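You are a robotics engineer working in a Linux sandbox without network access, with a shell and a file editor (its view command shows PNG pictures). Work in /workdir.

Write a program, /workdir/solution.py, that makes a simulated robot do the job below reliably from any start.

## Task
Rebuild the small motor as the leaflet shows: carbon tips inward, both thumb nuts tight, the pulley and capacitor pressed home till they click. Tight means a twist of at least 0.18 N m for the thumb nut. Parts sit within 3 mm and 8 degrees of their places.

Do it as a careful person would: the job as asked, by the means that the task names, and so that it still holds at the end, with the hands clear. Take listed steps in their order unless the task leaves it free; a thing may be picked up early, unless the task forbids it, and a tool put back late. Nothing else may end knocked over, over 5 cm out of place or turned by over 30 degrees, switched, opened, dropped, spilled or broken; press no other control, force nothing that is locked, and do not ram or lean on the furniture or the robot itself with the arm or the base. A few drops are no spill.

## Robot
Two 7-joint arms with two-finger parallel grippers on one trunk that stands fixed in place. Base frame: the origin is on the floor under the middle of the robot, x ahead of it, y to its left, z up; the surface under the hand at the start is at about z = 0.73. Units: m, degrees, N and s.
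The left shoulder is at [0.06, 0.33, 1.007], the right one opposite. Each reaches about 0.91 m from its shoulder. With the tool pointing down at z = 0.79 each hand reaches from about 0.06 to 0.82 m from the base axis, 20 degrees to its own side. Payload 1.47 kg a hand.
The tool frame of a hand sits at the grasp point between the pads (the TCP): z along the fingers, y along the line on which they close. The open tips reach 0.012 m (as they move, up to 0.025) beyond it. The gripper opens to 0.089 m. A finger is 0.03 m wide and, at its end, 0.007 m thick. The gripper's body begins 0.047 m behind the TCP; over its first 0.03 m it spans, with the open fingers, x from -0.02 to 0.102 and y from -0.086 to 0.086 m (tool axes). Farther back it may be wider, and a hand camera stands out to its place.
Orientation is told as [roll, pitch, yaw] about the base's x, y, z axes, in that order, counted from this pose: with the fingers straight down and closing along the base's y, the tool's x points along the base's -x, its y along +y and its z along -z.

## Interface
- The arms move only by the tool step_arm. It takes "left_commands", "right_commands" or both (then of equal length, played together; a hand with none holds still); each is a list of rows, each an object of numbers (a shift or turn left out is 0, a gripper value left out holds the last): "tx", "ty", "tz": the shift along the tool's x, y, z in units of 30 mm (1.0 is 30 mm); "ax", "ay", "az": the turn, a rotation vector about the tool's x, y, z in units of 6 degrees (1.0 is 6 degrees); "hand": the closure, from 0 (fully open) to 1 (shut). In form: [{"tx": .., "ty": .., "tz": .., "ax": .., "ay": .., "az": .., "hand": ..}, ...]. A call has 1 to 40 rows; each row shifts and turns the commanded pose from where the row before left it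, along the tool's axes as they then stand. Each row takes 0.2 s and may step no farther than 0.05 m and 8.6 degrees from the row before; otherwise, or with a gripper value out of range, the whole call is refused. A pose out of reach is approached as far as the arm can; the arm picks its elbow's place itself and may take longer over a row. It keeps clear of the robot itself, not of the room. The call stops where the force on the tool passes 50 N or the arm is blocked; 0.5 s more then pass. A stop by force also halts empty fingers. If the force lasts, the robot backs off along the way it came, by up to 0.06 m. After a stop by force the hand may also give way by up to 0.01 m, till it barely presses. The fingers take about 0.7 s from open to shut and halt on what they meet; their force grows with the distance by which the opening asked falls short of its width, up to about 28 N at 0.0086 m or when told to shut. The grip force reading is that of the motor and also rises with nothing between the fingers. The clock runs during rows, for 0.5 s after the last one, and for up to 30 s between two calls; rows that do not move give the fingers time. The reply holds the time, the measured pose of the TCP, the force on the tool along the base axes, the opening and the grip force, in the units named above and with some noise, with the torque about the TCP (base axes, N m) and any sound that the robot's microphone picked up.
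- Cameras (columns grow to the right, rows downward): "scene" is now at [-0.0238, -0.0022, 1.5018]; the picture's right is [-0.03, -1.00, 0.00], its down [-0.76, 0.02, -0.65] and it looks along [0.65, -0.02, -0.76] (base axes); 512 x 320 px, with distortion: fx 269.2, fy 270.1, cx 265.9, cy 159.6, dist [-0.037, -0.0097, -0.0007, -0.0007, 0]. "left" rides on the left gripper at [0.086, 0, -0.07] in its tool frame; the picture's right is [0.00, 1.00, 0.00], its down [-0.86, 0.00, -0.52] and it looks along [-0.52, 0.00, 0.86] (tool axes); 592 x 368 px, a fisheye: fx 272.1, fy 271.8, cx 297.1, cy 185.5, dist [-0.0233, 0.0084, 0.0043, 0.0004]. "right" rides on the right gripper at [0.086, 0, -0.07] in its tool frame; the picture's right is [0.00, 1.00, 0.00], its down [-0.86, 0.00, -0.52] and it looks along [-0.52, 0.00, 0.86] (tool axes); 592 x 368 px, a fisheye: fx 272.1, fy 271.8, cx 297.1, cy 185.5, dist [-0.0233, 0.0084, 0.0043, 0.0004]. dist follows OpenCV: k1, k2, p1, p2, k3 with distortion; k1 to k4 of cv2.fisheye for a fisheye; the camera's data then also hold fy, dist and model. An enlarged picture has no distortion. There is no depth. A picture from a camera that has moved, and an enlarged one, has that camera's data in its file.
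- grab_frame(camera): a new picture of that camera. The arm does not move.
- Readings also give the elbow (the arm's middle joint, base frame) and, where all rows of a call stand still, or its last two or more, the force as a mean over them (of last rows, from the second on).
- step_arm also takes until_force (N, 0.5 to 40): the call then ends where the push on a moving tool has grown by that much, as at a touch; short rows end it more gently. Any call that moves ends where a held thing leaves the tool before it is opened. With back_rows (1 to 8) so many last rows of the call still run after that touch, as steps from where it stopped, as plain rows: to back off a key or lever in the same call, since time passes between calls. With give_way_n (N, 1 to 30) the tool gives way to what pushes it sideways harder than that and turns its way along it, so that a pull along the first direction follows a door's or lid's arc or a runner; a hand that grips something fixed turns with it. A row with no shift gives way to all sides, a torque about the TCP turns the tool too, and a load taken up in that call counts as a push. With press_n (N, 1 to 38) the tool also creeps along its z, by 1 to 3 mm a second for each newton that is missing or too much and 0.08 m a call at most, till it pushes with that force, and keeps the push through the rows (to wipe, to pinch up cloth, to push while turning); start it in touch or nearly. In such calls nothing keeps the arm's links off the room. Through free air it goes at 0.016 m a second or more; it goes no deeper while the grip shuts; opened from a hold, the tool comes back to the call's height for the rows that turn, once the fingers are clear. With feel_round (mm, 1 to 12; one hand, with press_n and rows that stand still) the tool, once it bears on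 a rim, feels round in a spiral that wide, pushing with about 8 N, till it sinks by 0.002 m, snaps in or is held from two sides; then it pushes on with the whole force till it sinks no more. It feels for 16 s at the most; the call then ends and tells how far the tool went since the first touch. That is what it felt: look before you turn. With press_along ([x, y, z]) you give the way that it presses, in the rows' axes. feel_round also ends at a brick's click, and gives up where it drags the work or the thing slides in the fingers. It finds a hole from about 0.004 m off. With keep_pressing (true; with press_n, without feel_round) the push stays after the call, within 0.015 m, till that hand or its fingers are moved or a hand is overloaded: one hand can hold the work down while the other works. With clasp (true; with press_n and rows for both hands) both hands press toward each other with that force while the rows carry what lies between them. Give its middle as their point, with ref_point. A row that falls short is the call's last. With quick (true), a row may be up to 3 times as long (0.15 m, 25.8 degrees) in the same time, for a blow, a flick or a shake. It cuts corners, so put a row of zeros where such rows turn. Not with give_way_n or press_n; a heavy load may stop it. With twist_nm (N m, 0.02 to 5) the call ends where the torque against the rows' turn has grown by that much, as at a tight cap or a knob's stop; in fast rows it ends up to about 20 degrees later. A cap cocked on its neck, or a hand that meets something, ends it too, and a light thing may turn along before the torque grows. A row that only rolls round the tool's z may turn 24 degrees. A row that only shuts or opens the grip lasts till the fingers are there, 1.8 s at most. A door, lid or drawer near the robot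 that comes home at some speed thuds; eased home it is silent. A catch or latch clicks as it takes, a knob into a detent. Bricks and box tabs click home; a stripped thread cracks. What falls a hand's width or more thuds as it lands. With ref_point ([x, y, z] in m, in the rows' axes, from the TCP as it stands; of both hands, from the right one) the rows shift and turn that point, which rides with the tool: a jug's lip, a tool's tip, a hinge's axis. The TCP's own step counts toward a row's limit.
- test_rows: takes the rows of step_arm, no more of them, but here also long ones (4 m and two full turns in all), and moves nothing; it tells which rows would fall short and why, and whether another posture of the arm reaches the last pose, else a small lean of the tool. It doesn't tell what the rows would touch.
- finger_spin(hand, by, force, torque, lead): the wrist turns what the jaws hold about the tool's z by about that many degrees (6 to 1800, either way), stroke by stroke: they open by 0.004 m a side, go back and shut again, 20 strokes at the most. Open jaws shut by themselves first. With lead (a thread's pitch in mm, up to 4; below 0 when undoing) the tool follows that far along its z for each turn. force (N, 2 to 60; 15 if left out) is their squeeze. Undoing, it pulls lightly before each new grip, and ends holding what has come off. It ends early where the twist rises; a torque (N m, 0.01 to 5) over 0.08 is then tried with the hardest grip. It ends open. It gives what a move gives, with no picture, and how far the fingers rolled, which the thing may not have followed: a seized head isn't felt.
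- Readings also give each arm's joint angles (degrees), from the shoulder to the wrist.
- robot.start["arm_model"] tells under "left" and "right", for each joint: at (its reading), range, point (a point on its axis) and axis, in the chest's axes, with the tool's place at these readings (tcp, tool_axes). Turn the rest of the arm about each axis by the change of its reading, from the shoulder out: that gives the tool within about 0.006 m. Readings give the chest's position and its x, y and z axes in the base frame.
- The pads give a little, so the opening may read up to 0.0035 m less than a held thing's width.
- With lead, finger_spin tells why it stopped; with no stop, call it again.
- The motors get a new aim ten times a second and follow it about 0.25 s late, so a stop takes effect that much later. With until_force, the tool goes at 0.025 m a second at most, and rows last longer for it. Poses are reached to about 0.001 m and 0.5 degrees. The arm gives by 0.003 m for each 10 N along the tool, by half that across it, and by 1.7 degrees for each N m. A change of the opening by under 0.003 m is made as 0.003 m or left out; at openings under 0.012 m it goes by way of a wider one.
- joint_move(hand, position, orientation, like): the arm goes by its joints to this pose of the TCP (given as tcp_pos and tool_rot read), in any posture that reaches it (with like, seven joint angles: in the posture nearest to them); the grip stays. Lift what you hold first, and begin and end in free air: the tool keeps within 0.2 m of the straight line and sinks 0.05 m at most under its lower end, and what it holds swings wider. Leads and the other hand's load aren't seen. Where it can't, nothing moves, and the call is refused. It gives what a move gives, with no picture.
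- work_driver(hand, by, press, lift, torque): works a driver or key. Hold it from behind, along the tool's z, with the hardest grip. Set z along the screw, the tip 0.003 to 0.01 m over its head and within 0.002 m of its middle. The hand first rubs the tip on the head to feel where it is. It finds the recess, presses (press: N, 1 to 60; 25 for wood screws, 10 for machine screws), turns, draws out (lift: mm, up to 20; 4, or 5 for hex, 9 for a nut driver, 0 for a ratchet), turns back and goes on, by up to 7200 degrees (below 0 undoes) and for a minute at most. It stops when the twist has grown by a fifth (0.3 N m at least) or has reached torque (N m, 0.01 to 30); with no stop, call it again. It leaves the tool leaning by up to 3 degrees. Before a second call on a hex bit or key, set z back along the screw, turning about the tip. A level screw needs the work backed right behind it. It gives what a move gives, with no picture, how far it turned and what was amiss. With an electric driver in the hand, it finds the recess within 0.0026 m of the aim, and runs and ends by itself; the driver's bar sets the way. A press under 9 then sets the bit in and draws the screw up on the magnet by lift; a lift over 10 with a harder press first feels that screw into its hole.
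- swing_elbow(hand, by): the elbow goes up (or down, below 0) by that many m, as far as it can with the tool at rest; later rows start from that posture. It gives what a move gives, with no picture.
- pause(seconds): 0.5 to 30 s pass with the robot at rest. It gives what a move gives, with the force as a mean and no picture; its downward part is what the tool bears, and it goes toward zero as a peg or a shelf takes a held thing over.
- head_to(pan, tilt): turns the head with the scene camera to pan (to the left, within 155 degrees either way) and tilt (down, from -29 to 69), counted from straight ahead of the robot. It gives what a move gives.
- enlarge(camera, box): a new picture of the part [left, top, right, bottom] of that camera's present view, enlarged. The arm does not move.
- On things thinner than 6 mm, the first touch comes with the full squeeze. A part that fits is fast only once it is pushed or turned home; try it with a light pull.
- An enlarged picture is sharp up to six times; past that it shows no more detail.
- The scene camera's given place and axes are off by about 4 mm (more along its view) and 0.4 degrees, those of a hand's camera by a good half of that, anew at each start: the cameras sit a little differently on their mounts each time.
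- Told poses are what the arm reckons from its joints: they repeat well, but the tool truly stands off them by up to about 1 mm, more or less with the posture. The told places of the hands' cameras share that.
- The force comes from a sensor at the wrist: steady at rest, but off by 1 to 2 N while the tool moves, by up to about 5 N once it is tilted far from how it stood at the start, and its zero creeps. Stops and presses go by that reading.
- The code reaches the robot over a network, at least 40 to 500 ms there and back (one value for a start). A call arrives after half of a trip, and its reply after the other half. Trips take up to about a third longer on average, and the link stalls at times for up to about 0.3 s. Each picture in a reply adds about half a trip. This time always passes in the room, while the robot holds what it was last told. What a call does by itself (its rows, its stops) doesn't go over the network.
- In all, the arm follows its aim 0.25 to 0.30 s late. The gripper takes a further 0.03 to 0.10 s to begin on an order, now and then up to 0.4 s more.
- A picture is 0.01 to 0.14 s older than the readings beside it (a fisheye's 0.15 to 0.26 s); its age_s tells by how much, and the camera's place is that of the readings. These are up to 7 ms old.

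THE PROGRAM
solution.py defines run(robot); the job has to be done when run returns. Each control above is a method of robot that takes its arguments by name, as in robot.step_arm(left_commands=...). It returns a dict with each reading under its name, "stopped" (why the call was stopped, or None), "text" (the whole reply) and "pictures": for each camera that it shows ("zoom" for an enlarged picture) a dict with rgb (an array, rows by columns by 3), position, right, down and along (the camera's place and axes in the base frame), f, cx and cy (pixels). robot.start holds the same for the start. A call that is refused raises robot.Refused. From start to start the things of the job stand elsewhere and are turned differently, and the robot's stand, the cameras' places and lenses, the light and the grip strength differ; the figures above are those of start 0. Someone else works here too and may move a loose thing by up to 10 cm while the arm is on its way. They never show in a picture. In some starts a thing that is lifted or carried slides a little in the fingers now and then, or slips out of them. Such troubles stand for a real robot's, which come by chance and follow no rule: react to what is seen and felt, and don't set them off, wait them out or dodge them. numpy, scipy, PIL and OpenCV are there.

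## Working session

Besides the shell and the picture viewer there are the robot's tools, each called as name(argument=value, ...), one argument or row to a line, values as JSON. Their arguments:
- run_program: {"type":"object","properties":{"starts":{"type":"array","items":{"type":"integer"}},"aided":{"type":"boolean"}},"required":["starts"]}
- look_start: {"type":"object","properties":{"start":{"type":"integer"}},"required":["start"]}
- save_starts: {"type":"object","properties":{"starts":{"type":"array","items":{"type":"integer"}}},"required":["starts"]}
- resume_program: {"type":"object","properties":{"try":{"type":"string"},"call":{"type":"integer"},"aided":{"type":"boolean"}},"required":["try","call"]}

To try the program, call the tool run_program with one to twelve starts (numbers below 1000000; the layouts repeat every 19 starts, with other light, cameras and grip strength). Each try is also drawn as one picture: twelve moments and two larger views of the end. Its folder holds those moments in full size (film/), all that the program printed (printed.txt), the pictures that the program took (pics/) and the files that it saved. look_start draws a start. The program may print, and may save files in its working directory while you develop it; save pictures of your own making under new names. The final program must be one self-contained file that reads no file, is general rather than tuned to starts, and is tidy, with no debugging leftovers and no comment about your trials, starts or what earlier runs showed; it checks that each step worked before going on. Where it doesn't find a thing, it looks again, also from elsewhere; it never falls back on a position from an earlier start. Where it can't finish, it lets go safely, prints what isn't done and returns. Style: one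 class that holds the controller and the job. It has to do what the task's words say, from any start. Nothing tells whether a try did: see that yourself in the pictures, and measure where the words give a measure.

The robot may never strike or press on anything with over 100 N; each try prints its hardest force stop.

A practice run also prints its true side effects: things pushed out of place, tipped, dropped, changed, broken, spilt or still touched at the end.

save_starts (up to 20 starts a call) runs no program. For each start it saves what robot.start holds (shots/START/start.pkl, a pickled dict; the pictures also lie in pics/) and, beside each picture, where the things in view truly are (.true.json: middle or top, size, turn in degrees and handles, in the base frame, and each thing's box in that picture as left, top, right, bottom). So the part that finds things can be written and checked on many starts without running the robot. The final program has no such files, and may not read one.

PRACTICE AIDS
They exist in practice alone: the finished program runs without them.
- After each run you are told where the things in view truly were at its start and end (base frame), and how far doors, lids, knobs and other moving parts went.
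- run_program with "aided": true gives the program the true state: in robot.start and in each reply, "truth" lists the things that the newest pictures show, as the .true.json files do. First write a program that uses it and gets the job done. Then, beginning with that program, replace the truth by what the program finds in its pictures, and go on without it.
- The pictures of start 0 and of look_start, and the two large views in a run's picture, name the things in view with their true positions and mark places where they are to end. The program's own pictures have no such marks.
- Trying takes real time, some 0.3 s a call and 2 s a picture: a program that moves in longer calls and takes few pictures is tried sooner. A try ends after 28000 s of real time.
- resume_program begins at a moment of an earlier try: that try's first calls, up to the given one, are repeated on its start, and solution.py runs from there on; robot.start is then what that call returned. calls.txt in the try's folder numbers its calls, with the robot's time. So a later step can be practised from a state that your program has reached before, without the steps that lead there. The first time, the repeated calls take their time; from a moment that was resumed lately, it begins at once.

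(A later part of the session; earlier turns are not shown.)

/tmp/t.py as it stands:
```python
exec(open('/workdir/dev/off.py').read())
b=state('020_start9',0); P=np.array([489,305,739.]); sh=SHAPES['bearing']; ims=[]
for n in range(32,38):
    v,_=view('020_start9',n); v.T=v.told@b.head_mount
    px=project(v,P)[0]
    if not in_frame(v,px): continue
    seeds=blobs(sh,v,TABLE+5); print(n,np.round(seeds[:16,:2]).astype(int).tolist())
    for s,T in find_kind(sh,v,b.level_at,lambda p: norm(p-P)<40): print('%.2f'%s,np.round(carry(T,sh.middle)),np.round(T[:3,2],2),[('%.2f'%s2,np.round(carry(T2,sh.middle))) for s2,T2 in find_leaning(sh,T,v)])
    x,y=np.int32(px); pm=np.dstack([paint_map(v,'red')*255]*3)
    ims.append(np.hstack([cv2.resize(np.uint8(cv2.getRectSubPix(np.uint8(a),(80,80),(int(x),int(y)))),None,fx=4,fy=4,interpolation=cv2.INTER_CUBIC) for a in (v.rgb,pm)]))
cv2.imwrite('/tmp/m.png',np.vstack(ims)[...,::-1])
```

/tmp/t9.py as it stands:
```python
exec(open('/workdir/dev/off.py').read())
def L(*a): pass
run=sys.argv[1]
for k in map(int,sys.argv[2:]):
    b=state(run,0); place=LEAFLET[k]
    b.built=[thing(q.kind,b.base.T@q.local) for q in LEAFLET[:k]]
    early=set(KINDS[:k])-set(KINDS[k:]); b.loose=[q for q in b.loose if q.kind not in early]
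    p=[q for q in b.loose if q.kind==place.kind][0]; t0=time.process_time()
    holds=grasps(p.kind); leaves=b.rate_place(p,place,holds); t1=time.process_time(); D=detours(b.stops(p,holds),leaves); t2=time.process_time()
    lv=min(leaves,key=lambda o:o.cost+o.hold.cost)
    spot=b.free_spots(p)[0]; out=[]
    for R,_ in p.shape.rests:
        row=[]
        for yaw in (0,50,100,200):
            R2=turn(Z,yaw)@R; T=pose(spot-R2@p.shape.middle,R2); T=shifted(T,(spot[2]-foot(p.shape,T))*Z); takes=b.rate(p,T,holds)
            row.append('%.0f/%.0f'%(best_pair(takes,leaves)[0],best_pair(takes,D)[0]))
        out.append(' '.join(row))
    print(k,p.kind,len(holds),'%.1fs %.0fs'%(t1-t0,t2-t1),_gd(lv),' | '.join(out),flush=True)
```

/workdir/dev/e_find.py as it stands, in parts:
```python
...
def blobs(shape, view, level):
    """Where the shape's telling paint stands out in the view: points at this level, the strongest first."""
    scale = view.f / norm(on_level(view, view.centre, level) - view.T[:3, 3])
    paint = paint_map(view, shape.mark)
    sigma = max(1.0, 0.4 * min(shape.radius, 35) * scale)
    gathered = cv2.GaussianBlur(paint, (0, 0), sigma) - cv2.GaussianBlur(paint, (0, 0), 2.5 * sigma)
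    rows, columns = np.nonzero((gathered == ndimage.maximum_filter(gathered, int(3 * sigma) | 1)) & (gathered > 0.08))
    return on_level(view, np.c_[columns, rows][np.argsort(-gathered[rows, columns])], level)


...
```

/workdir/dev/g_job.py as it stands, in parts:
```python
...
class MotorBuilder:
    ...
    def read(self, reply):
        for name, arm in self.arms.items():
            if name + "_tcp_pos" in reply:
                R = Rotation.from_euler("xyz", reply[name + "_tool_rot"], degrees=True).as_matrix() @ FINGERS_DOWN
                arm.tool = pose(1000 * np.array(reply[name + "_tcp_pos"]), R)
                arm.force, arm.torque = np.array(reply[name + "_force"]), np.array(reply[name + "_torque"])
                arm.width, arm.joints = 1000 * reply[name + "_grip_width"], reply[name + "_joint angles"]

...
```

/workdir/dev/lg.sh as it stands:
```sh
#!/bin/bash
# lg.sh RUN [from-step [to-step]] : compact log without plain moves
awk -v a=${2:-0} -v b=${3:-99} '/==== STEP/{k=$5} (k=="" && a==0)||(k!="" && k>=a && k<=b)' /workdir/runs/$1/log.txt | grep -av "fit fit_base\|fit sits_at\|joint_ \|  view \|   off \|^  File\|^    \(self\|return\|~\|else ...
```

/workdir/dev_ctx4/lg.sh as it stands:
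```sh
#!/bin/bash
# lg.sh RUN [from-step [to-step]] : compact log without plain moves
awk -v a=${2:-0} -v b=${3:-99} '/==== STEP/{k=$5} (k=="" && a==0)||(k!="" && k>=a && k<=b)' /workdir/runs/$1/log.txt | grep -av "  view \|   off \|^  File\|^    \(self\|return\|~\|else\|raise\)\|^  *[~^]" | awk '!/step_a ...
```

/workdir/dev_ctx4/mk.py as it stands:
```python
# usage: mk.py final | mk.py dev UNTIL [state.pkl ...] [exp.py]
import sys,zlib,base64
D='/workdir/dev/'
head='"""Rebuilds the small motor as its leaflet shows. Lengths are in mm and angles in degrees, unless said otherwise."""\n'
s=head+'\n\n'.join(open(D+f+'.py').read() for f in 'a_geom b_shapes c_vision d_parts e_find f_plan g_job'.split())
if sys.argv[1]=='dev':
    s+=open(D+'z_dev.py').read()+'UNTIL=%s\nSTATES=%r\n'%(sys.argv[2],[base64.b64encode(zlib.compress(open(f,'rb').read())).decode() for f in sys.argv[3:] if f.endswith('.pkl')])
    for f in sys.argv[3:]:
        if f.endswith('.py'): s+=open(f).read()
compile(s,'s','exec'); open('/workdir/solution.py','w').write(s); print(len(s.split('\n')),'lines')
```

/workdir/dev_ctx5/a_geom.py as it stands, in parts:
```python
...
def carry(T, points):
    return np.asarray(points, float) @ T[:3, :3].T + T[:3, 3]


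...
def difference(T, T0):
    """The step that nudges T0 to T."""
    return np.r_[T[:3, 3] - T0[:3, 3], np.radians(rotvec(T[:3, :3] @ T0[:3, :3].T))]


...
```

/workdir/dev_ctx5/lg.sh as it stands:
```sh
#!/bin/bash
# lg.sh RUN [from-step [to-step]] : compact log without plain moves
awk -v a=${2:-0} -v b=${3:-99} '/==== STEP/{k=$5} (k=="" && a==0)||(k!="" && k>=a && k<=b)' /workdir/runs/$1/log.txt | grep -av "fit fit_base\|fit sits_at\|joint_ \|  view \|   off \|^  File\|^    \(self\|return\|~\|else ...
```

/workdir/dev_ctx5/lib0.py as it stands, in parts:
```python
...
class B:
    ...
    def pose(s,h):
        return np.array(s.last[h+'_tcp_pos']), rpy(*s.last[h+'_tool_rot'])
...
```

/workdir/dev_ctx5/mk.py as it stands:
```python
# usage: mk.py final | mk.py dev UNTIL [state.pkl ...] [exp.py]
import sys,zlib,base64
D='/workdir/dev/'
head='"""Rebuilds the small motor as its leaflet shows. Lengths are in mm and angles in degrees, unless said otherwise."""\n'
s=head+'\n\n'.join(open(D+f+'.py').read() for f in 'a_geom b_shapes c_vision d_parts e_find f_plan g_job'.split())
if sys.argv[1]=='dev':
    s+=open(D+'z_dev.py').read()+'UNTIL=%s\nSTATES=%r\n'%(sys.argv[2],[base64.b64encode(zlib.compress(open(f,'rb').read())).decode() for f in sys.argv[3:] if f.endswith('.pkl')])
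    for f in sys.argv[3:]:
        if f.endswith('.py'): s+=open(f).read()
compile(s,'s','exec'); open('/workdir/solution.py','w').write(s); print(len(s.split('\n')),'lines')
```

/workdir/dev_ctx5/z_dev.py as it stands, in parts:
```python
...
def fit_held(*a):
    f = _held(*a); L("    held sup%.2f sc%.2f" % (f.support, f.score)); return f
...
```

View /tmp/m.png

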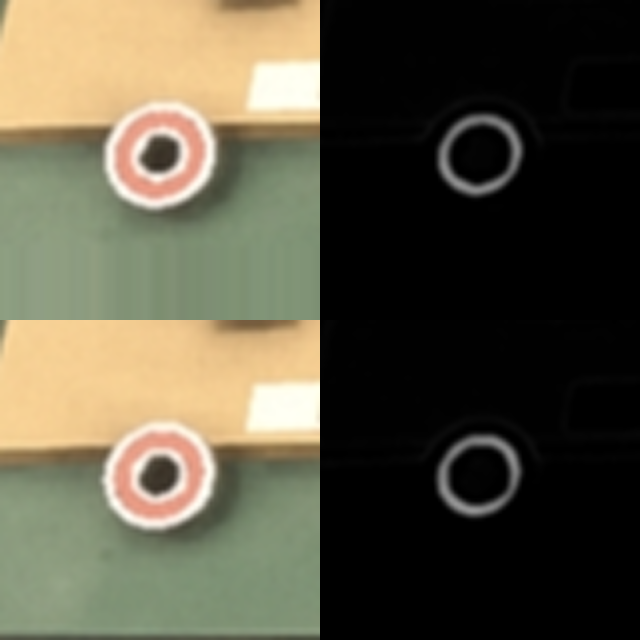

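```bash
cd /workdir; sed -i 's/& (gathered > 0.08))/\& (gathered > 0.045))/' dev/e_find.py; grep -n "gathered > " dev/e_find.py; python /tmp/t.py; python /tmp/t9.py 020_start1 6 7 8 10 11 2>&1 | tail -5; cat /tmp/t8.py | head -30
```

```text
117:    rows, columns = np.nonzero((gathered == ndimage.maximum_filter(gathered, int(3 * sigma) | 1)) & (gathered > 0.045))
32 [[568, 297], [633, 299], [598, 323], [598, 258], [753, 366], [971, 829], [1031, 831], [486, 312], [997, 776], [768, 335], [500, 302]]
1.02 [492. 307. 734.] [-0.08 -0.01  1.  ] [('1.10', array([489., 304., 740.])), ('1.10', array([491., 305., 738.])), ('1.10', array([489., 304., 740.]))]
1.02 [492. 307. 734.] [-0.08 -0.02  1.  ] [('1.10', array([490., 305., 738.])), ('1.11', array([489., 304., 740.])), ('1.10', array([489., 304., 740.]))]
33 [[568, 297], [633, 298], [600, 331], [599, 259], [755, 370], [487, 312], [766, 334], [502, 305]]
1.02 [493. 307. 734.] [-0.1  -0.02  0.99] [('1.10', array([489., 304., 740.])), ('1.10', array([491., 306., 737.])), ('1.10', array([491., 306., 737.]))]
1.02 [493. 307. 734.] [-0.11 -0.01  0.99] [('1.11', array([491., 306., 737.])), ('1.10', array([489., 304., 740.])), ('1.10', array([491., 306., 737.]))]
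6 stator 636 0.5s 3s yaw-90 lean15 roll-0 c0.3 l0.0 0/5 0/5 1/5 0/5 | inf/inf inf/inf inf/inf inf/inf
7 rotor 874 0.8s 9s yaw-150 lean15 roll-0 c0.1 l0.0 0/9 0/9 0/9 0/9 | 5/8 2/8 2/8 2/7
8 sleeve 349 0.5s 4s yaw-210 lean15 roll-0 c0.6 l0.0 1/6 1/6 1/6 1/6 | 6/12 6/11 6/12 6/12
10 fan 612 0.6s 2s yaw-240 lean15 roll0 c0.1 l0.0 2/8 2/8 2/8 2/8 | inf/inf inf/inf inf/inf inf/inf
11 bracket 1000 1.3s 3s yaw-90 lean15 roll-0 c0.3 l0.0 1/7 1/6 1/6 1/7 | inf/inf inf/inf inf/inf inf/inf
exec(open('/workdir/dev/off.py').read())
def L(*a): pass
for run,n in (('020_start2',48),('020_start1',50),('020_start18',111),('020_start9',128),('020_start2',291),('020_start2',308),('020_start1',232),('020_start9',278),('020_start1',334)):
    v,b=view(run,n); arm=b.arms[v.cam]; part=arm.load; TL=truth_log(run)
    part.T,pinch=arm.tool@part.grip,arm.tool@part.pinch; v=b.seeing(v,part); T=part.T; shape=part.shape
    c,tilt=true_of(TL,n,part.kind,middle_of(part))
    print(run,n,part.kind,'true',c,tilt,'view angle %.0f'%angle_between(T[:3,2],v.T[:3,3]-middle_of(part)))
    for ang,sl in ((0,0),(-4,0),(4,0),(0,3),(0,6)):
        start=shifted(pinch@pose(R=turn(Y,ang))@inverse(pinch)@T,-sl*Z)
        f=sharp_fit(shape,start,v,belief_about(pinch,start,(3,1,3),(1.5,5,1.5)),reaches=(2.5,2,1.2,0.7,0.45))
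        d=difference(f.T@pose(shape.middle),T@pose(shape.middle)); sp=np.sqrt(np.diag(np.linalg.inv(f.information)))
        print('   ',ang,sl,'sc%.2f sup%.2f'%(f.score,f.support),d[:3].round(1),np.degrees(d[3:]).round(1),'sd',sp[:3].round(2),np.degrees(sp[3:]).round(1))
```

```bash
cd /workdir; python - <<'EOF'
s=open('/tmp/t8.py').read()
i=s.index("    for ang,sl")
open('/tmp/t8b.py','w').write(s[:i]+'''    f=fit_held(shape,T,v,pinch); d=difference(f.T@pose(shape.middle),T@pose(shape.middle)); print('   sc%.2f sup%.2f'%(f.score,f.support),d[:3].round(1),np.degrees(d[3:]).round(1),'err',None if c is None else (carry(f.T,shape.middle)-c).round(1))
''')
EOF
python /tmp/t8b.py; python - <<'EOF'
import re
s=open('/workdir/dev/z_dev.py').read()
print([l for l in s.split('\n') if 'find_parts' in l or '"plan"' in l])
EOF
python dev/mk.py dev 19; cp -r dev dev_ctx6
```

```text
020_start2 48 bearing true [529. 151. 883.] 1 view angle 1
   sc1.25 sup0.98 [-0.6 -0.3 -2.3] [-0.1 -0.2  0. ] err [ 0.6  0.1 -3.1]
020_start1 50 bearing true [629. -50. 882.] 1 view angle 178
   sc1.20 sup0.99 [ 1.2  1.  -2.7] [-0.1 -0.1  0. ] err [ 1.   1.3 -2.2]
020_start18 111 bearing true [680. 150. 883.] 0 view angle 2
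   sc1.16 sup0.96 [ 0.4  0.6 -1.8] [-0.1 -0.1 -0. ] err [-0.3 -0.  -2.7]
020_start9 128 bearing true [630. -50. 883.] 1 view angle 1
   sc1.26 sup0.99 [-0.9 -1.2 -1.7] [ 0.  -0.1  0. ] err [-0.2 -1.3 -2.3]
020_start2 291 rotor true [538. 132. 941.] 0 view angle 21
   sc0.86 sup0.67 [ 0.4  1.  -4.6] [ 0.1 -0.4  0. ] err [-0.2  0.9 -0.7]
020_start2 308 rotor true [554. 150. 840.] 2 view angle 21
   sc0.85 sup0.71 [-0.   0.8 -4.7] [ 1.4 -1.4 -0. ] err [-0.3  1.7 -0.6]
020_start1 232 rotor true [637. -59. 947.] 1 view angle 21
   sc0.90 sup0.73 [ 1.1  1.2 -0.2] [ 0.8 -1.3 -0. ] err [-1.3 -1.  -0.2]
020_start9 278 rotor true [632. -64. 949.] 1 view angle 20
   sc0.93 sup0.74 [1.4 0.3 0.4] [ 0.4 -0.7  0. ] err [ 1.2  0.2 -0.5]
020_start1 334 washer true [642. -32. 894.] 2 view angle 31
   sc1.15 sup0.89 [-1.1 -0.3  0.5] [-0.3 -0.3  0. ] err [-0.8 -0.7  1. ]
['_wrap("plan", lambda s, r, t, part, *a: r[2] is None or L("    plan", part.kind, "%.1f" % r[0], r[1].hand, "w", r[1].hold.width, np.round(r[1].hold.T[:3, 3]), _gd(r[1]), "|", _gd(r[2]), "" if getattr(r[2], "final", 0) else "STAGE"))', '_wrap("find_parts", lambda s, r, t, *a: L("PARTS %.0fs" % t, *["%s %.2f %s up%.1f;" % (p.kind, p.score, np.round(middle_of(p)).astype(int), p.T[2, 2]) for p in s.loose if p.kind in a[1]]))']
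2168 lines
```

run_program(
  starts=[40,41,45,56],
  aided=true,
)

```text
start 40: the program ran to its end; ended at 1932 s after 668 calls; force stops 0; side effects: none; picture: runs/021_start40/film.png
truly, at the start (base frame, m): ball bearing middle [0.514, 0.328, 0.743], turned -154.0 degrees; ball bearing middle [0.557, -0.019, 0.743], turned 66.0 degrees; brush plate middle [0.484, 0.443, 0.751], turned -83.0 degrees; brush holder middle [0.393, 0.445, 0.746], turned 97.0 degrees; brush holder middle [0.467, 0.355, 0.747], turned -176.0 degrees; spacer sleeve middle [0.522, 0.28, 0.754], turned 165.0 degrees; spacer sleeve middle [0.419, 0.368, 0.754], turned 67.0 degrees; spacer sleeve middle [0.427, -0.04, 0.754], turned -55.0 degrees; spacer sleeve middle [0.493, -0.255, 0.754], turned 62.0 degrees; small stator middle [0.618, 0.542, 0.758], turned 33.0 degrees; wound rotor middle [0.668, -0.28, 0.8], turned 14.0 degrees; cooling fan middle [0.632, -0.199, 0.748], turned -89.0 degrees; bearing bracket middle [0.551, -0.166, 0.753], turned -89.0 degrees; washer middle [0.493, -0.101, 0.748], turned -89.0 degrees; washer middle [0.494, -0.151, 0.748], turned -89.0 degrees; thumb nut middle [0.447, -0.102, 0.747], turned -89.0 degrees
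truly, at the end (base frame, m): ball bearing middle [0.553, 0.151, 0.748], turned 132.0 degrees; ball bearing middle [0.553, 0.15, 0.861], turned 60.0 degrees; brush plate middle [0.553, 0.15, 0.764], turned -90.0 degrees; brush holder middle [0.528, 0.149, 0.777], turned 91.0 degrees; brush holder middle [0.58, 0.15, 0.773], turned -90.0 degrees; spacer sleeve middle [0.553, 0.11, 0.78], turned 151.0 degrees; spacer sleeve middle [0.553, 0.111, 0.834], turned -9.0 degrees; spacer sleeve middle [0.553, 0.19, 0.78], turned -54.0 degrees; spacer sleeve middle [0.553, 0.19, 0.834], turned 50.0 degrees; small stator middle [0.553, 0.151, 0.807], turned -90.0 degrees; wound rotor middle [0.553, 0.151, 0.815], turned 56.0 degrees; cooling fan middle [0.553, 0.151, 0.839], turned -17.0 degrees; bearing bracket middle [0.554, 0.151, 0.855], turned -90.0 degrees; washer middle [0.553, 0.191, 0.858], turned 23.0 degrees; washer middle [0.553, 0.11, 0.858], turned -114.0 degrees; thumb nut middle [0.553, 0.19, 0.867], turned -70.0 degrees
[46] the bearing has slid too far in the fingers
[122] the holder is not where it was
[131] the holder is not where it was
[140] the holder is not where it was
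[165] the holder is not where it was
[175] the holder is not where it was
[208] no holder is to be seen
[295] joint_move was refused: it found no way there; nothing moved
[557] the nut does not lie as it did
built 19 t 1931.7 calls 667 cpu 488

start 41: the program ran to its end; ended at 1579 s after 536 calls; force stops 0; side effects: none; picture: runs/021_start41/film.png
truly, at the start (base frame, m): ball bearing middle [0.515, 0.069, 0.739], turned -121.0 degrees; ball bearing middle [0.676, -0.244, 0.743], turned -153.0 degrees; brush plate middle [0.59, 0.27, 0.751], turned -90.0 degrees; brush holder middle [0.651, 0.185, 0.747], turned -89.0 degrees; brush holder middle [0.487, 0.215, 0.736], turned -25.0 degrees; spacer sleeve middle [0.519, 0.186, 0.754], turned -3.0 degrees; spacer sleeve middle [0.656, 0.066, 0.745], turned -80.0 degrees; spacer sleeve middle [0.637, -0.298, 0.754], turned 88.0 degrees; spacer sleeve middle [0.512, -0.457, 0.736], turned 1.0 degrees; small stator middle [0.786, 0.325, 0.758], turned 120.0 degrees; wound rotor middle [0.781, -0.452, 0.8], turned -53.0 degrees; cooling fan middle [0.73, -0.385, 0.748], turned -90.0 degrees; bearing bracket middle [0.65, -0.397, 0.751], turned 110.0 degrees; washer middle [0.593, -0.285, 0.748], turned -90.0 degrees; washer middle [0.593, -0.335, 0.748], turned -90.0 degrees; thumb nut middle [0.527, -0.295, 0.747], turned -173.0 degrees
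truly, at the end (base frame, m): ball bearing middle [0.654, -0.05, 0.748], turned -28.0 degrees; ball bearing middle [0.676, -0.244, 0.743], turned -153.0 degrees; brush plate middle [0.655, -0.05, 0.764], turned -90.0 degrees; brush holder middle [0.683, -0.05, 0.775], turned -90.0 degrees; brush holder middle [0.628, -0.05, 0.773], turned 90.0 degrees; spacer sleeve middle [0.655, -0.01, 0.834], turned -141.0 degrees; spacer sleeve middle [0.655, -0.091, 0.78], turned 10.0 degrees; spacer sleeve middle [0.654, -0.01, 0.78], turned 126.0 degrees; spacer sleeve middle [0.655, -0.091, 0.834], turned -178.0 degrees; small stator middle [0.655, -0.051, 0.807], turned -90.0 degrees; wound rotor middle [0.654, -0.05, 0.815], turned -5.0 degrees; cooling fan middle [0.655, -0.05, 0.839], turned 162.0 degrees; bearing bracket middle [0.655, -0.05, 0.855], turned 90.0 degrees; washer middle [0.655, -0.01, 0.858], turned 36.0 degrees; washer middle [0.515, -0.011, 0.731], turned 9.0 degrees; thumb nut middle [0.527, -0.295, 0.747], turned -173.0 degrees
[87] the holder does not lie as it did
[157] the right hand was stopped: stopped in row 9 (right hand): the held thing left the tool; the commanded pose is now the measured one
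[213] the base is not where it was
[327] the right hand was stopped: stopped in row 11 (right hand): the held thing left the tool; the commanded pose is now the measured one
[403] the washer has slid too far in the fingers
[420] the fingers did not close on the washer
[433] the fingers did not close on the washer
[446] the fingers did not close on the washer
[458] the fingers did not close on the washer
[475] the fingers did not close on the washer
[492] the fingers did not close on the washer
[509] the fingers did not close on the washer
[522] the fingers did not close on the washer
[534] the fingers did not close on the washer
Not done, because the fingers did not close on the washer. Still to fit: washer, bearing, nut, nut, capacitor, pulley.
built 13 t 1578.9 calls 536 cpu 320

start 45: the program ran to its end; ended at 1530 s after 530 calls; force stops 0; side effects: none; picture: runs/021_start45/film.png
truly, at the start (base frame, m): ball bearing middle [0.631, 0.246, 0.743], turned 155.0 degrees; ball bearing middle [0.599, -0.054, 0.743], turned -176.0 degrees; brush plate middle [0.59, 0.42, 0.751], turned -90.0 degrees; brush holder middle [0.515, 0.221, 0.744], turned -157.0 degrees; brush holder middle [0.588, 0.323, 0.747], turned -66.0 degrees; spacer sleeve middle [0.68, 0.212, 0.745], turned -177.0 degrees; spacer sleeve middle [0.494, 0.323, 0.745], turned 131.0 degrees; spacer sleeve middle [0.677, -0.111, 0.754], turned -40.0 degrees; spacer sleeve middle [0.673, -0.037, 0.754], turned 176.0 degrees; small stator middle [0.777, 0.419, 0.762], turned -123.0 degrees; wound rotor middle [0.864, -0.117, 0.749], turned -89.0 degrees; cooling fan middle [0.728, -0.235, 0.748], turned -92.0 degrees; bearing bracket middle [0.649, -0.197, 0.753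], turned -92.0 degrees; washer middle [0.595, -0.13, 0.748], turned -92.0 degrees; washer middle [0.593, -0.179, 0.748], turned -92.0 degrees; thumb nut middle [0.52, -0.144, 0.747], turned 31.0 degrees
truly, at the end (base frame, m): ball bearing middle [0.655, 0.1, 0.861], turned 63.0 degrees; ball bearing middle [0.655, 0.099, 0.748], turned 155.0 degrees; brush plate middle [0.655, 0.1, 0.764], turned -90.0 degrees; brush holder middle [0.629, 0.101, 0.773], turned 90.0 degrees; brush holder middle [0.682, 0.1, 0.773], turned -90.0 degrees; spacer sleeve middle [0.654, 0.06, 0.834], turned -134.0 degrees; spacer sleeve middle [0.655, 0.14, 0.834], turned 119.0 degrees; spacer sleeve middle [0.656, 0.14, 0.78], turned -42.0 degrees; spacer sleeve middle [0.654, 0.06, 0.78], turned 176.0 degrees; small stator middle [0.655, 0.099, 0.807], turned 90.0 degrees; wound rotor middle [0.655, 0.1, 0.815], turned -107.0 degrees; cooling fan middle [0.655, 0.1, 0.839], turned -30.0 degrees; bearing bracket middle [0.655, 0.1, 0.855], turned -90.0 degrees; washer middle [0.655, 0.14, 0.858], turned -65.0 degrees; washer middle [0.655, 0.06, 0.858], turned 20.0 degrees; thumb nut middle [0.655, 0.14, 0.867], turned -13.0 degrees
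[479] the pulley does not lie as it did
[496] joint_move was refused: it found no way there; nothing moved
built 19 t 1530.0 calls 529 cpu 273

start 56: the program ran to its end; ended at 1567 s after 514 calls; force stops 0; side effects: none; picture: runs/021_start56/film.png
truly, at the start (base frame, m): ball bearing middle [0.726, 0.388, 0.743], turned -13.0 degrees; ball bearing middle [0.582, -0.043, 0.743], turned 148.0 degrees; brush plate middle [0.64, 0.47, 0.751], turned -90.0 degrees; brush holder middle [0.63, 0.254, 0.738], turned -154.0 degrees; brush holder middle [0.749, 0.491, 0.747], turned 28.0 degrees; spacer sleeve middle [0.676, 0.263, 0.745], turned 69.0 degrees; spacer sleeve middle [0.582, 0.358, 0.754], turned -46.0 degrees; spacer sleeve middle [0.676, -0.036, 0.754], turned -81.0 degrees; spacer sleeve middle [0.673, 0.026, 0.736], turned -173.0 degrees; small stator middle [0.848, 0.504, 0.759], turned -171.0 degrees; wound rotor middle [0.761, -0.025, 0.809], turned 76.0 degrees; cooling fan middle [0.795, -0.184, 0.748], turned -81.0 degrees; bearing bracket middle [0.695, -0.141, 0.751], turned -102.0 degrees; washer middle [0.644, -0.107, 0.748], turned -81.0 degrees; washer middle [0.652, -0.156, 0.748], turned -81.0 degrees; thumb nut middle [0.599, -0.114, 0.747], turned -81.0 degrees
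truly, at the end (base frame, m): ball bearing middle [0.705, 0.15, 0.748], turned -16.0 degrees; ball bearing middle [0.705, 0.15, 0.861], turned 164.0 degrees; brush plate middle [0.705, 0.15, 0.764], turned -90.0 degrees; brush holder middle [0.733, 0.15, 0.773], turned -90.0 degrees; brush holder middle [0.679, 0.151, 0.773], turned 90.0 degrees; spacer sleeve middle [0.705, 0.19, 0.834], turned 128.0 degrees; spacer sleeve middle [0.706, 0.19, 0.78], turned -78.0 degrees; spacer sleeve middle [0.705, 0.11, 0.78], turned -84.0 degrees; spacer sleeve middle [0.705, 0.11, 0.834], turned -38.0 degrees; small stator middle [0.705, 0.15, 0.807], turned 90.0 degrees; wound rotor middle [0.705, 0.15, 0.815], turned 90.0 degrees; cooling fan middle [0.705, 0.151, 0.839], turned -29.0 degrees; bearing bracket middle [0.705, 0.15, 0.855], turned -90.0 degrees; washer middle [0.705, 0.19, 0.858], turned -90.0 degrees; washer middle [0.705, 0.11, 0.858], turned -50.0 degrees; thumb nut middle [0.705, 0.19, 0.867], turned -127.0 degrees
[160] the base is not where it was
[415] the nut does not lie as it did
built 19 t 1566.6 calls 514 cpu 194
```

```bash
cd /workdir; W=200 dev/lg.sh 021_start40 0 3 | grep -av "^\[[0-9 ]*\] MOUNT" | cut -c1-200
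```

```text
[5 23] head_to {'pan': 0, 'tilt': 52} []
[36 94] PARTS 71s sleeve 1.13 [428 -41 754] up1.0; plate 1.11 [484 442 751] up1.0; sleeve 1.11 [419 367 753] up1.0; bracket 1.10 [551 -167 749] up-1.0; fan 1.08 [633 -201 748] up1.0; sleeve 1.05 [523 
[36 94] ==== STEP 0 bearing call 36 
[38 130] note bearing sc1.05 [514. 327.3 743.3] z[-0. -0. -1.] ERR[0. -0.7 0.3] tilt 180.0/0
[40 136] note bearing sc1.26 [514.4 327.4 743.3] z[-0. -0. -1.] ERR[0.4 -0.6 0.3] tilt 180.0/0
[40 136] plan bearing 7.0 right w 30 [8. 0. 31.] yaw-101 lean45 roll-0 c0.7 l0.0 | yaw-180 lean45 roll-0 c2.7 l2.7 
[42 140] step_a r 9 {'until_force': 6} [513.3 319.7 769.9] F [-0.4 -1.2 -0.8]  w38.5 j47,-10
[46 147] held sup0.91 sc1.13
[46 147] sight bearing [2.7 1. -0.5] [0.1 -8.5 0.1] ERR[0.6 -1.1 1.7] tilt 171.5/1
[46 147] !!!! SETBACK the bearing has slid too far in the fingers
[46 147] ==== STEP 0 bearing call 46 recover
[46 147] spots [498. 621. 730.] [413. 161. 730.] [558. -359. 730.]
[48 159] step_a r 16 {'until_force': 4} [409.7 155.6 761.1] F [0.2 -1.2 -0.3]  w29.7 j-27,33 stopped in row 16 (right hand): FORCE
[58 172] PARTS 2s bearing 1.14 [415 163 734] up1.0; bearing 0.97 [558 -21 743] up1.0;
[58 172] ==== STEP 0 bearing call 58 
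[60 181] note bearing sc1.16 [414.5 161.7 734.4] z[0. -0. -1.] ERR[0.5 -1.3 0.4] tilt 180.0/0
[62 186] note bearing sc1.29 [414.8 162.3 734.4] z[-0. -0. -1.] ERR[0.8 -0.7 0.4] tilt 180.0/0
[62 186] plan bearing 7.0 right w 30 [8. 0. 31.] yaw-123 lean45 roll0 c0.7 l0.0 | yaw-180 lean45 roll0 c2.7 l2.7 
[64 190] step_a r 9 {'until_force': 6} [410.6 154.9 760.2] F [0. -1.2 -0.8]  w39.2 j21,-22
[68 196] held sup0.97 sc1.17
[68 196] sight bearing [-0.1 0.9 0. ] [-0. 0.3 0. ] ERR[0.1 -0.3 -0.3] tilt 179.4/0
[70 204] step_a r 25 {'until_force': 8} [546.5 150.6 785.1] F [1.3 -0.9 -0.2]  w29.3 j-55,50
[74 209] step_a r 5 {'until_force': 6} [546.9 150. 777.2] F [0.6 -0.9 0.7]  w29.3 j-55,51
[74 209] SHORT 2.8 gate 4.0 end 2.7 dF [-0.7 0.1 1.1]
[77 212] SITS True
[77 212] ==== STEP 1 plate call 77 
[81 227] note plate sc1.17 [484. 442.8 751.2] z[-0. 0. 1.] ERR[0. -0.2 0.2] tilt 0.0/0
[83 235] note plate sc1.02 [483.7 443.4 751.2] z[0. -0. 1.] ERR[-0.3 0.4 0.2] tilt 0.0/0
[83 235] plan plate 1.5 left w 22 [0. 41. 26.] yaw-173 lean-15 roll-0 c0.3 l0.0 | yaw-180 lean-15 roll0 c0.5 l0.0 
[85 239] step_a l 9 {'until_force': 6} [524.4 448.9 772.6] F [-0.1 0.2 0.6]  w30.4 j3,-4
[89 244] held sup0.87 sc1.01
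[89 244] sight plate [0.4 -0.6 -2.3] [0. -4.2 0.1] ERR[1.6 0.5 0.9] tilt 4.1/4
[94 259] step_a l 32 {'until_force': 6} [594.3 150.3 788. ] F [0.6 0.6 1.4]  w22.0 j14,22 stopped in row 32 (left hand): FORCE
[94 259] SHORT 1.8 gate 108.6 end -2.0 dF [0.8 0.4 1.2]
[97 262] SITS True
[97 262] ==== STEP 2 holder call 97 
[99 271] note holder sc1.19 [466.4 355.1 747.2] z[-0. 0. 1.] ERR[-0.6 0.1 0.2] tilt 0.0/0
[101 277] note holder sc1.15 [467.2 355.5 747.2] z[0. -0. 1.] ERR[0.2 0.5 0.2] tilt 0.0/0
[101 277] plan holder 0.8 left w 12 [0. -7. 34.] yaw-265 lean-15 roll0 c0.5 l0.0 | yaw-180 lean-15 roll0 c0.3 l0.0 
[103 282] step_a l 9 {'until_force': 6} [468.6 345.6 773. ] F [-0.2 0. 0.7]  w20.9 j26,-53
[107 288] held sup0.87 sc1.07
[107 288] sight holder [-1.2 -0.9 -0. ] [0. -0.3 0. ] ERR[-0.4 0.6 -0.8] tilt 0.2/0
[109 296] step_a l 21 {'until_force': 8} [593.5 149.3 809.7] F [-0.1 0. 0.4]  w12.1 j26,26
[113 302] step_a l 9 {'until_force': 6} [593.3 149.3 802. ] F [-0.3 0. 0.4]  w12.1 j26,26 stopped in row 8 (left hand): FORCE
[113 302] SHORT 3.4 gate 4.0 end -2.0 dF [-0.2 0. 0.2]
[115 303] held sup0.91 sc1.00
[115 303] sight holder [-1.2 -0.2 0.1] [0.3 -0.3 -0.2] ERR[-0.6 0.4 -0.8] tilt 0.4/0
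[117 307] step_a l 8 {'until_force': 6} [591.9 150.3 798.9] F [-0.9 0.3 4. ]  w12.1 j26,25
[117 307] SHORT 0.2 gate 4.0 end -2.0 dF [-0.7 0.4 3.8]
[120 310] SITS True
[120 310] ==== STEP 3 holder call 120 
[122 315] locate sc0.75 sup0.55
[122 315] !!!! SETBACK the holder is not where it was
[122 315] ==== STEP 3 holder call 122 recover
[129 320] PARTS 18s holder 0.71 [390 444 750] up-0.8;
[129 320] ==== STEP 3 holder call 129 
[131 344] locate sc0.73 sup0.54
[131 344] !!!! SETBACK the holder is not where it was
[131 344] ==== STEP 3 holder call 131 recover
[138 350] PARTS 16s holder 0.62 [391 442 749] up-0.8;
[140 372] locate sc0.65 sup0.48
[140 372] !!!! SETBACK the holder is not where it was
[142 377] SITS False
[142 377] locate sc0.71 sup0.68
[142 377] PARTS 5s
[142 377] PARTS 6s
[145 401] SITS False
[145 401] PARTS 4s
[145 401] PARTS 4s
[148 422] PARTS 6s
[150 431] PARTS 4s
[152 439] PARTS 2s
[154 444] PARTS 4s
[156 451] PARTS 2s
[158 456] PARTS 1s
[161 464] PARTS 5s
[163 472] PARTS 2s holder 0.73 [610 -89 747] up1.0;
[163 472] ==== STEP 3 holder call 163 
[165 479] locate sc0.14 sup0.10
[165 479] !!!! SETBACK the holder is not where it was
[165 479] ==== STEP 3 holder call 165 recover
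[173 488] PARTS 12s holder 0.55 [545 151 740] up-0.2;
[175 507] locate sc0.66 sup0.60
[175 507] !!!! SETBACK the holder is not where it was
[177 510] SITS False
[177 510] locate sc0.72 sup0.69
[177 510] PARTS 6s
[177 510] PARTS 5s
[185 545] SITS False
[185 545] locate sc0.73 sup0.70
[185 545] PARTS 5s
[185 545] PARTS 5s
[189 568] PARTS 7s
[191 577] PARTS 4s
[193 584] PARTS 2s
[195 589] PARTS 3s
[197 596] PARTS 1s
[199 600] PARTS 1s
[202 608] PARTS 7s
[204 618] PARTS 3s
[206 624] PARTS 4s
[208 631] PARTS 3s
[208 631] ==== STEP 3 holder call 208 
[208 631] !!!! SETBACK no holder is to be seen
[208 631] ==== STEP 3 holder call 208 recover
[215 637] PARTS 13s holder 0.54 [391 443 749] up-0.8;
[217 657] note holder sc1.11 [394.5 448.8 751.2] z[-0.57 -0.07 0.82] ERR[1.5 3.8 5.2] tilt 35.3/36
[217 657] ==== STEP 3 holder call 217 
[219 667] note holder sc1.04 [397.6 444. 751.8] z[-0.57 -0.05 0.82] ERR[4.6 -1. 5.8] tilt 34.8/36
[219 667] spots [417. 147. 730.] [557. -358. 730.] [592. 417. 739.]
[221 686] note holder sc1.21 [393.2 445.4 746.5] z[-0.57 -0.07 0.82] ERR[0.2 0.4 0.5] tilt 35.3/36
[221 686] plan holder 7.5 left w 12 [0. 13. 31.] yaw-173 lean5 roll1 c1.4 l0.0 | yaw-135 lean-30 roll0 c6.0 l0.0 STAGE
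[223 691] step_a l 10 {'until_force': 6} [388.9 445.2 770.1] F [-0.3 0. 0.3]  w21.1 j2,-16
[226 700] step_a l 16 {'until_force': 4} [600.5 424.1 769.9] F [0.1 -0.4 0.7]  w12.1 j3,25 stopped in row 16 (left hand): FORCE
[230 710] note holder sc1.16 [593.7 417.1 747.2] z[0. -0. 1.] ERR[0.7 1.1 0.2] tilt 0.0/0
[232 719] note holder sc1.18 [592.5 416.9 747.2] z[-0. -0. 1.] ERR[-0.5 0.9 0.2] tilt 0.0/0
[232 719] plan holder 0.2 left w 12 [0. -7. 34.] yaw-135 lean15 roll0 c0.1 l0.0 | yaw-180 lean15 roll0 c0.1 l0.0 
[234 723] step_a l 9 {'until_force': 6} [584.7 409.6 772.1] F [-0.1 -0.2 0.3]  w20.9 j-6,57
[238 728] held sup0.99 sc1.05
[238 728] sight holder [0.4 -0.2 0.6] [0.1 -1.2 0.1] ERR[1. 0.7 2.2] tilt 1.3/4
[240 735] step_a l 21 {'until_force': 8} [515.8 149.6 808. ] F [-0.3 -0.2 -0.2]  w12.1 j7,44
[244 741] step_a l 9 {'until_force': 6} [516.7 149.4 801.4] F [-0.4 0.1 0.7]  w12.1 j6,44 stopped in row 9 (left hand): FORCE
[244 741] SHORT 3.1 gate 4.0 end -2.0 dF [-0.1 0.1 0.8]
[246 742] held sup0.98 sc0.97
[246 742] sight holder [0.3 -0.2 0.6] [0.2 -1.6 0.1] ERR[0.5 0.7 2.3] tilt 0.3/2
[250 749] step_a l 9 {'until_force': 6} [515.6 149.8 801.2] F [1.6 -0.2 0.1]  w12.1 j5,46 stopped in row 9 (left hand): FORCE
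[250 749] SHORT 2.8 gate 4.0 end -2.0 dF [1.7 -0.2 0. ]
[252 750] held sup0.96 sc0.95
[252 750] sight holder [0.3 -0.3 0.6] [0.2 -1.5 0. ] ERR[1.4 0.5 2.7] tilt 0.4/2
[256 756] step_a l 8 {'until_force': 6} [517.4 149.1 803.7] F [-0.2 -0.1 0.1]  w12.1 j6,45 stopped in row 7 (left hand): FORCE
[256 756] SHORT 5.4 gate 4.0 end -2.0 dF [-1.1 0.3 0.6]
[258 757] held sup0.99 sc1.00
[258 757] sight holder [0.2 -0.3 0.5] [0.2 -1.5 0. ] ERR[0.6 0.9 2.7] tilt 0.1/2
[260 761] step_a l 9 {'until_force': 6} [516.5 148.8 801. ] F [0.2 0.1 0.4]  w12.1 j6,46 stopped in row 9 (left hand): FORCE
[260 761] SHORT 2.7 gate 4.0 end -2.0 dF [0.4 0.2 0.4]
[262 762] held sup0.96 sc0.93
[262 762] sight holder [0.3 -0.4 0.6] [0.1 -1.3 -0.1] ERR[0.3 0.5 2.1] tilt 0.2/2
[266 768] step_a l 8 {'until_force': 6} [515.9 150.9 801.2] F [0.7 -1.6 -0.1]  w12.1 j6,44 stopped in row 8 (left hand): FORCE
[266 768] SHORT 2.8 gate 4.0 end -2.0 dF [-2.1 -0.2 1. ]
[268 770] held sup0.97 sc0.97
[268 770] sight holder [0.5 -0.4 0.5] [0.2 -0.9 0. ] ERR[0.6 0.3 2.3] tilt 0.3/2
[272 776] step_a l 9 {'until_force': 6} [513.2 151.2 800.7] F [0.4 -0.4 0.7]  w12.1 j6,44 stopped in row 8 (left hand): FORCE
[272 776] SHORT 2.3 gate 4.0 end -2.0 dF [-8.5 1.2 2.7]
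[274 777] held sup0.97 sc0.98
[274 777] sight holder [0.8 -0.1 0.4] [0. 0.1 0.1] ERR[1. -0. 1.7] tilt 1.2/1
[277 782] step_a l 8 {'until_force': 6} [519.6 149.8 804.9] F [-0.2 -0.2 0.7]  w12.1 j7,42 stopped in row 7 (left hand): FORCE
[277 782] SHORT 6.5 gate 4.0 end -2.0 dF [0.2 -0.3 0.8]
[279 783] held sup0.98 sc1.01
[279 783] sight holder [0.8 -0.7 0.4] [-0.3 0.6 0.4] ERR[1. 0.7 2.4] tilt 0.3/1
[283 788] step_a l 9 {'until_force': 6} [517.1 148.7 804.9] F [-0.2 0. 0.3]  w12.1 j7,42 stopped in row 4 (left hand): FORCE
[283 788] SHORT 6.5 gate 4.0 end -2.0 dF [0.1 0. -0.1]
[286 792] SITS True
```

```bash
cd /workdir; W=190 dev/lg.sh 021_start41 2 3 | grep -av "PARTS\|spots" | head -60; echo; W=190 dev/lg.sh 021_start41 13 13 | head -40
```

```text
[66 218] ==== STEP 2 holder call 66 
[68 225] note holder sc1.14 [650.3 183.4 747.3] z[0. -0. 1.] ERR[-0.7 -1.6 0.3] tilt 0.0/0
[70 248] note holder sc1.21 [650.6 184. 747.3] z[-0. 0. 1.] ERR[-0.4 -1. 0.3] tilt 0.0/0
[70 248] plan holder 7.9 left w 12 [0. 0. 32.] yaw-180 lean0 roll0 c0.0 l0.0 | yaw-180 lean0 roll0 c7.9 l0.0 STAGE
[72 254] step_a l 9 {'until_force': 6} [653.8 183.4 769.8] F [0.3 0. 0.1]  w20.8 j0,14
[75 264] step_a l 16 {'until_force': 4} [520.6 -48.9 761. ] F [-0.1 -0.2 0.7]  w12.2 j6,43 stopped in row 16 (left hand): FORCE
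[85 293] note holder sc1.17 [518.5 -48.8 738.3] z[0. -0. 1.] ERR[1.5 0.2 0.3] tilt 0.0/0
[87 301] follow sc0.02 sup0.00
[87 301] !!!! SETBACK the holder does not lie as it did
[87 301] ==== STEP 2 holder call 87 recover
[92 310] ==== STEP 2 holder call 92 
[94 333] note holder sc1.04 [513.4 -130. 738.3] z[-0. -0. 1.] ERR[-0.6 -0. 0.3] tilt 0.0/0
[96 342] note holder sc1.25 [513.5 -130.6 738.3] z[0. 0. 1.] ERR[-0.5 -0.6 0.3] tilt 0.0/0
[96 342] plan holder 4.8 left w 12 [0. 22. 32.] yaw-180 lean60 roll0 c1.3 l0.0 | yaw-180 lean60 roll0 c1.8 l0.0 
[98 347] step_a l 9 {'until_force': 6} [495. -131.2 762. ] F [-0.4 0.8 -0.1]  w21.1 j-62,110
[102 352] held sup0.97 sc1.19
[102 352] sight holder [0. 0.8 0.4] [0.5 -1.8 -0.4] ERR[0.5 -0.7 -0.7] tilt 1.9/0
[104 360] step_a l 21 {'until_force': 8} [662. -49.7 807.4] F [-0.2 0.8 -0.5]  w12.2 j-66,96
[108 367] step_a l 8 {'until_force': 6} [663.1 -49.7 796.5] F [-1.7 1.1 4.1]  w12.2 j-66,97
[108 367] SHORT 1.1 gate 4.0 end -2.0 dF [-1.7 0.6 4.5]
[111 371] SITS True
[111 371] ==== STEP 3 holder call 111 
[117 388] note holder sc1.17 [486.6 213.5 735.9] z[-0.97 -0.22 0. ] ERR[-0.4 -1.5 -0.1] tilt 90.0/90
[125 433] note holder sc1.24 [487.7 215.8 735.9] z[-0.97 -0.23 0. ] ERR[0.7 0.8 -0.1] tilt 90.0/90
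[125 433] plan holder 14.7 right w 30.2 [21. 3. 26.] yaw-167 lean60 roll0 c1.3 l0.0 | yaw-225 lean-30 roll0 c9.2 l4.0 STAGE
[127 439] step_a r 9 {'until_force': 6} [470.5 212. 757. ] F [0. 0.5 0.1]  w39.0 j-60,125
[130 450] step_a r 16 {'until_force': 4} [527.4 -33.5 759.4] F [-0.6 0.4 2.8]  w30.4 j-9,44
[134 459] note holder sc1.14 [513.6 -17.2 738.3] z[0. -0. 1.] ERR[1.6 0.8 0.3] tilt 0.0/0
[136 467] note holder sc1.19 [513.3 -17.7 738.3] z[-0. -0. 1.] ERR[1.3 0.3 0.3] tilt 0.0/0
[136 467] plan holder 0.2 right w 12 [0. -7. 34.] yaw-135 lean15 roll0 c0.1 l0.0 | yaw-180 lean15 roll-0 c0.1 l0.0 
[138 473] step_a r 9 {'until_force': 6} [505.9 -24.8 763.6] F [0. 0.2 0.4]  w21.1 j-0,-20
[142 478] held sup0.99 sc1.04
[142 478] sight holder [0.1 -0.2 0.1] [-0. 0.4 -0. ] ERR[1.4 0.8 0.9] tilt 0.6/1
[144 487] step_a r 21 {'until_force': 8} [618.5 -50. 808.9] F [0.2 0.2 0.2]  w12.2 j-11,31
[146 492] step_a r 9 {'until_force': 6} [619.5 -49.8 800.1] F [0.2 0.5 1.2]  w12.2 j-11,31 stopped in row 9 (right hand): FORCE
[146 492] SHORT 1.5 gate 4.0 end -2.0 dF [-0.1 0.1 1. ]
[149 496] SITS True

[393 1174] ==== STEP 13 washer call 393 
[395 1181] note washer sc1.12 [593.9 -334.4 748.2] z[0. -0. 1.] ERR[0.9 0.6 0.2] tilt 0.0/0
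[397 1186] note washer sc1.03 [593.9 -334.6 748.2] z[-0. 0. 1.] ERR[0.9 0.4 0.2] tilt 0.0/0
[397 1186] plan washer 3.2 right w 20 [0. 0. 21.] yaw-243 lean0 roll-0 c0.6 l0.0 | yaw-90 lean-0 roll0 c2.0 l4.6 
[399 1192] step_a r 9 {'until_force': 6} [594.6 -334.8 767.7] F [-0.5 0.8 0. ]  w28.8 j-40,40
[403 1200] held sup0.84 sc1.01
[403 1200] sight washer [-0.9 1.4 -1.9] [0.2 -0. -0.1] ERR[1.8 -0.7 -0.8] tilt 0.1/0
[403 1200] !!!! SETBACK the washer has slid too far in the fingers
[403 1200] ==== STEP 13 washer call 403 recover
[403 1200] spots [514. -18. 730.] [654. -543. 730.] [684. 182. 739.]
[405 1212] step_a r 16 {'until_force': 4} [514.3 -17.1 755.4] F [-0.4 0.9 2.2]  w18.2 j-20,-8
[412 1223] PARTS 1s washer 1.21 [514 -18 731] up1.0;
[412 1223] ==== STEP 13 washer call 412 
[414 1233] note washer sc1.06 [514.4 -17.7 731. ] z[-0. 0. 1.] ERR[1.4 0.3 -0. ] tilt 0.0/0
[414 1233] spots [514. -18. 730.] [654. -543. 730.] [684. 182. 739.]
[416 1240] note washer sc1.33 [514. -17.5 731. ] z[-0. 0. 1.] ERR[1. 0.5 -0. ] tilt 0.0/0
[416 1240] plan washer 10.2 right w 20 [0. 0. 26.] yaw-150 lean0 roll0 c0.0 l0.0 | yaw-90 lean-0 roll-0 c0.7 l0.0 
[418 1246] step_a r 11 {'until_force': 6} [514. -17.6 755. ] F [-2.4 -0.7 4.6]  w28.5 j17,15
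[420 1250] !!!! SETBACK the fingers did not close on the washer
[420 1250] ==== STEP 13 washer call 420 recover
[424 1255] PARTS 1s washer 1.20 [514 -17 731] up1.0;
[424 1255] ==== STEP 13 washer call 424 
[426 1267] note washer sc1.25 [514.1 -15.8 731. ] z[0. -0. 1.] ERR[1.1 1.2 -0. ] tilt 0.0/0
[426 1267] spots [514. -18. 730.] [654. -543. 730.] [684. 182. 739.]
[428 1274] note washer sc1.31 [514.1 -16.5 731. ] z[-0. -0. 1.] ERR[1.1 0.5 -0. ] tilt 0.0/0
[428 1274] plan washer 10.2 right w 20 [0. 0. 26.] yaw-120 lean0 roll0 c0.0 l0.0 | yaw-90 lean-0 roll-0 c0.7 l0.0 
[431 1282] step_a r 11 {'until_force': 6} [514.3 -17. 755.2] F [-2.3 -1.2 5. ]  w29.1 j49,4
[433 1285] !!!! SETBACK the fingers did not close on the washer
[433 1285] ==== STEP 13 washer call 433 recover
[438 1295] PARTS 1s washer 1.21 [516 -17 731] up1.0;
[438 1295] ==== STEP 13 washer call 438 
[440 1304] note washer sc1.06 [515.9 -16.7 731. ] z[-0. 0. 1.] ERR[0.9 0.3 -0. ] tilt 0.0/0
[440 1304] spots [514. -18. 730.] [654. -543. 730.] [684. 182. 739.]
[442 1311] note washer sc1.32 [515.9 -16.7 731. ] z[0. 0. 1.] ERR[0.9 0.3 -0. ] tilt 0.0/0
[442 1311] plan washer 10.3 right w 20 [0. 0. 26.] yaw-90 lean-0 roll-0 c0.1 l0.0 | yaw-90 lean-0 roll-0 c0.7 l0.0 
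[444 1317] step_a r 11 {'until_force': 6} [516.4 -16.8 755.1] F [-1.9 0.1 4.3]  w28.8 j19,-44
[446 1321] !!!! SETBACK the fingers did not close on the washer
[446 1321] ==== STEP 13 washer call 446 recover
[450 1328] PARTS 1s washer 1.21 [516 -17 731] up1.0;
[450 1328] ==== STEP 13 washer call 450 
```

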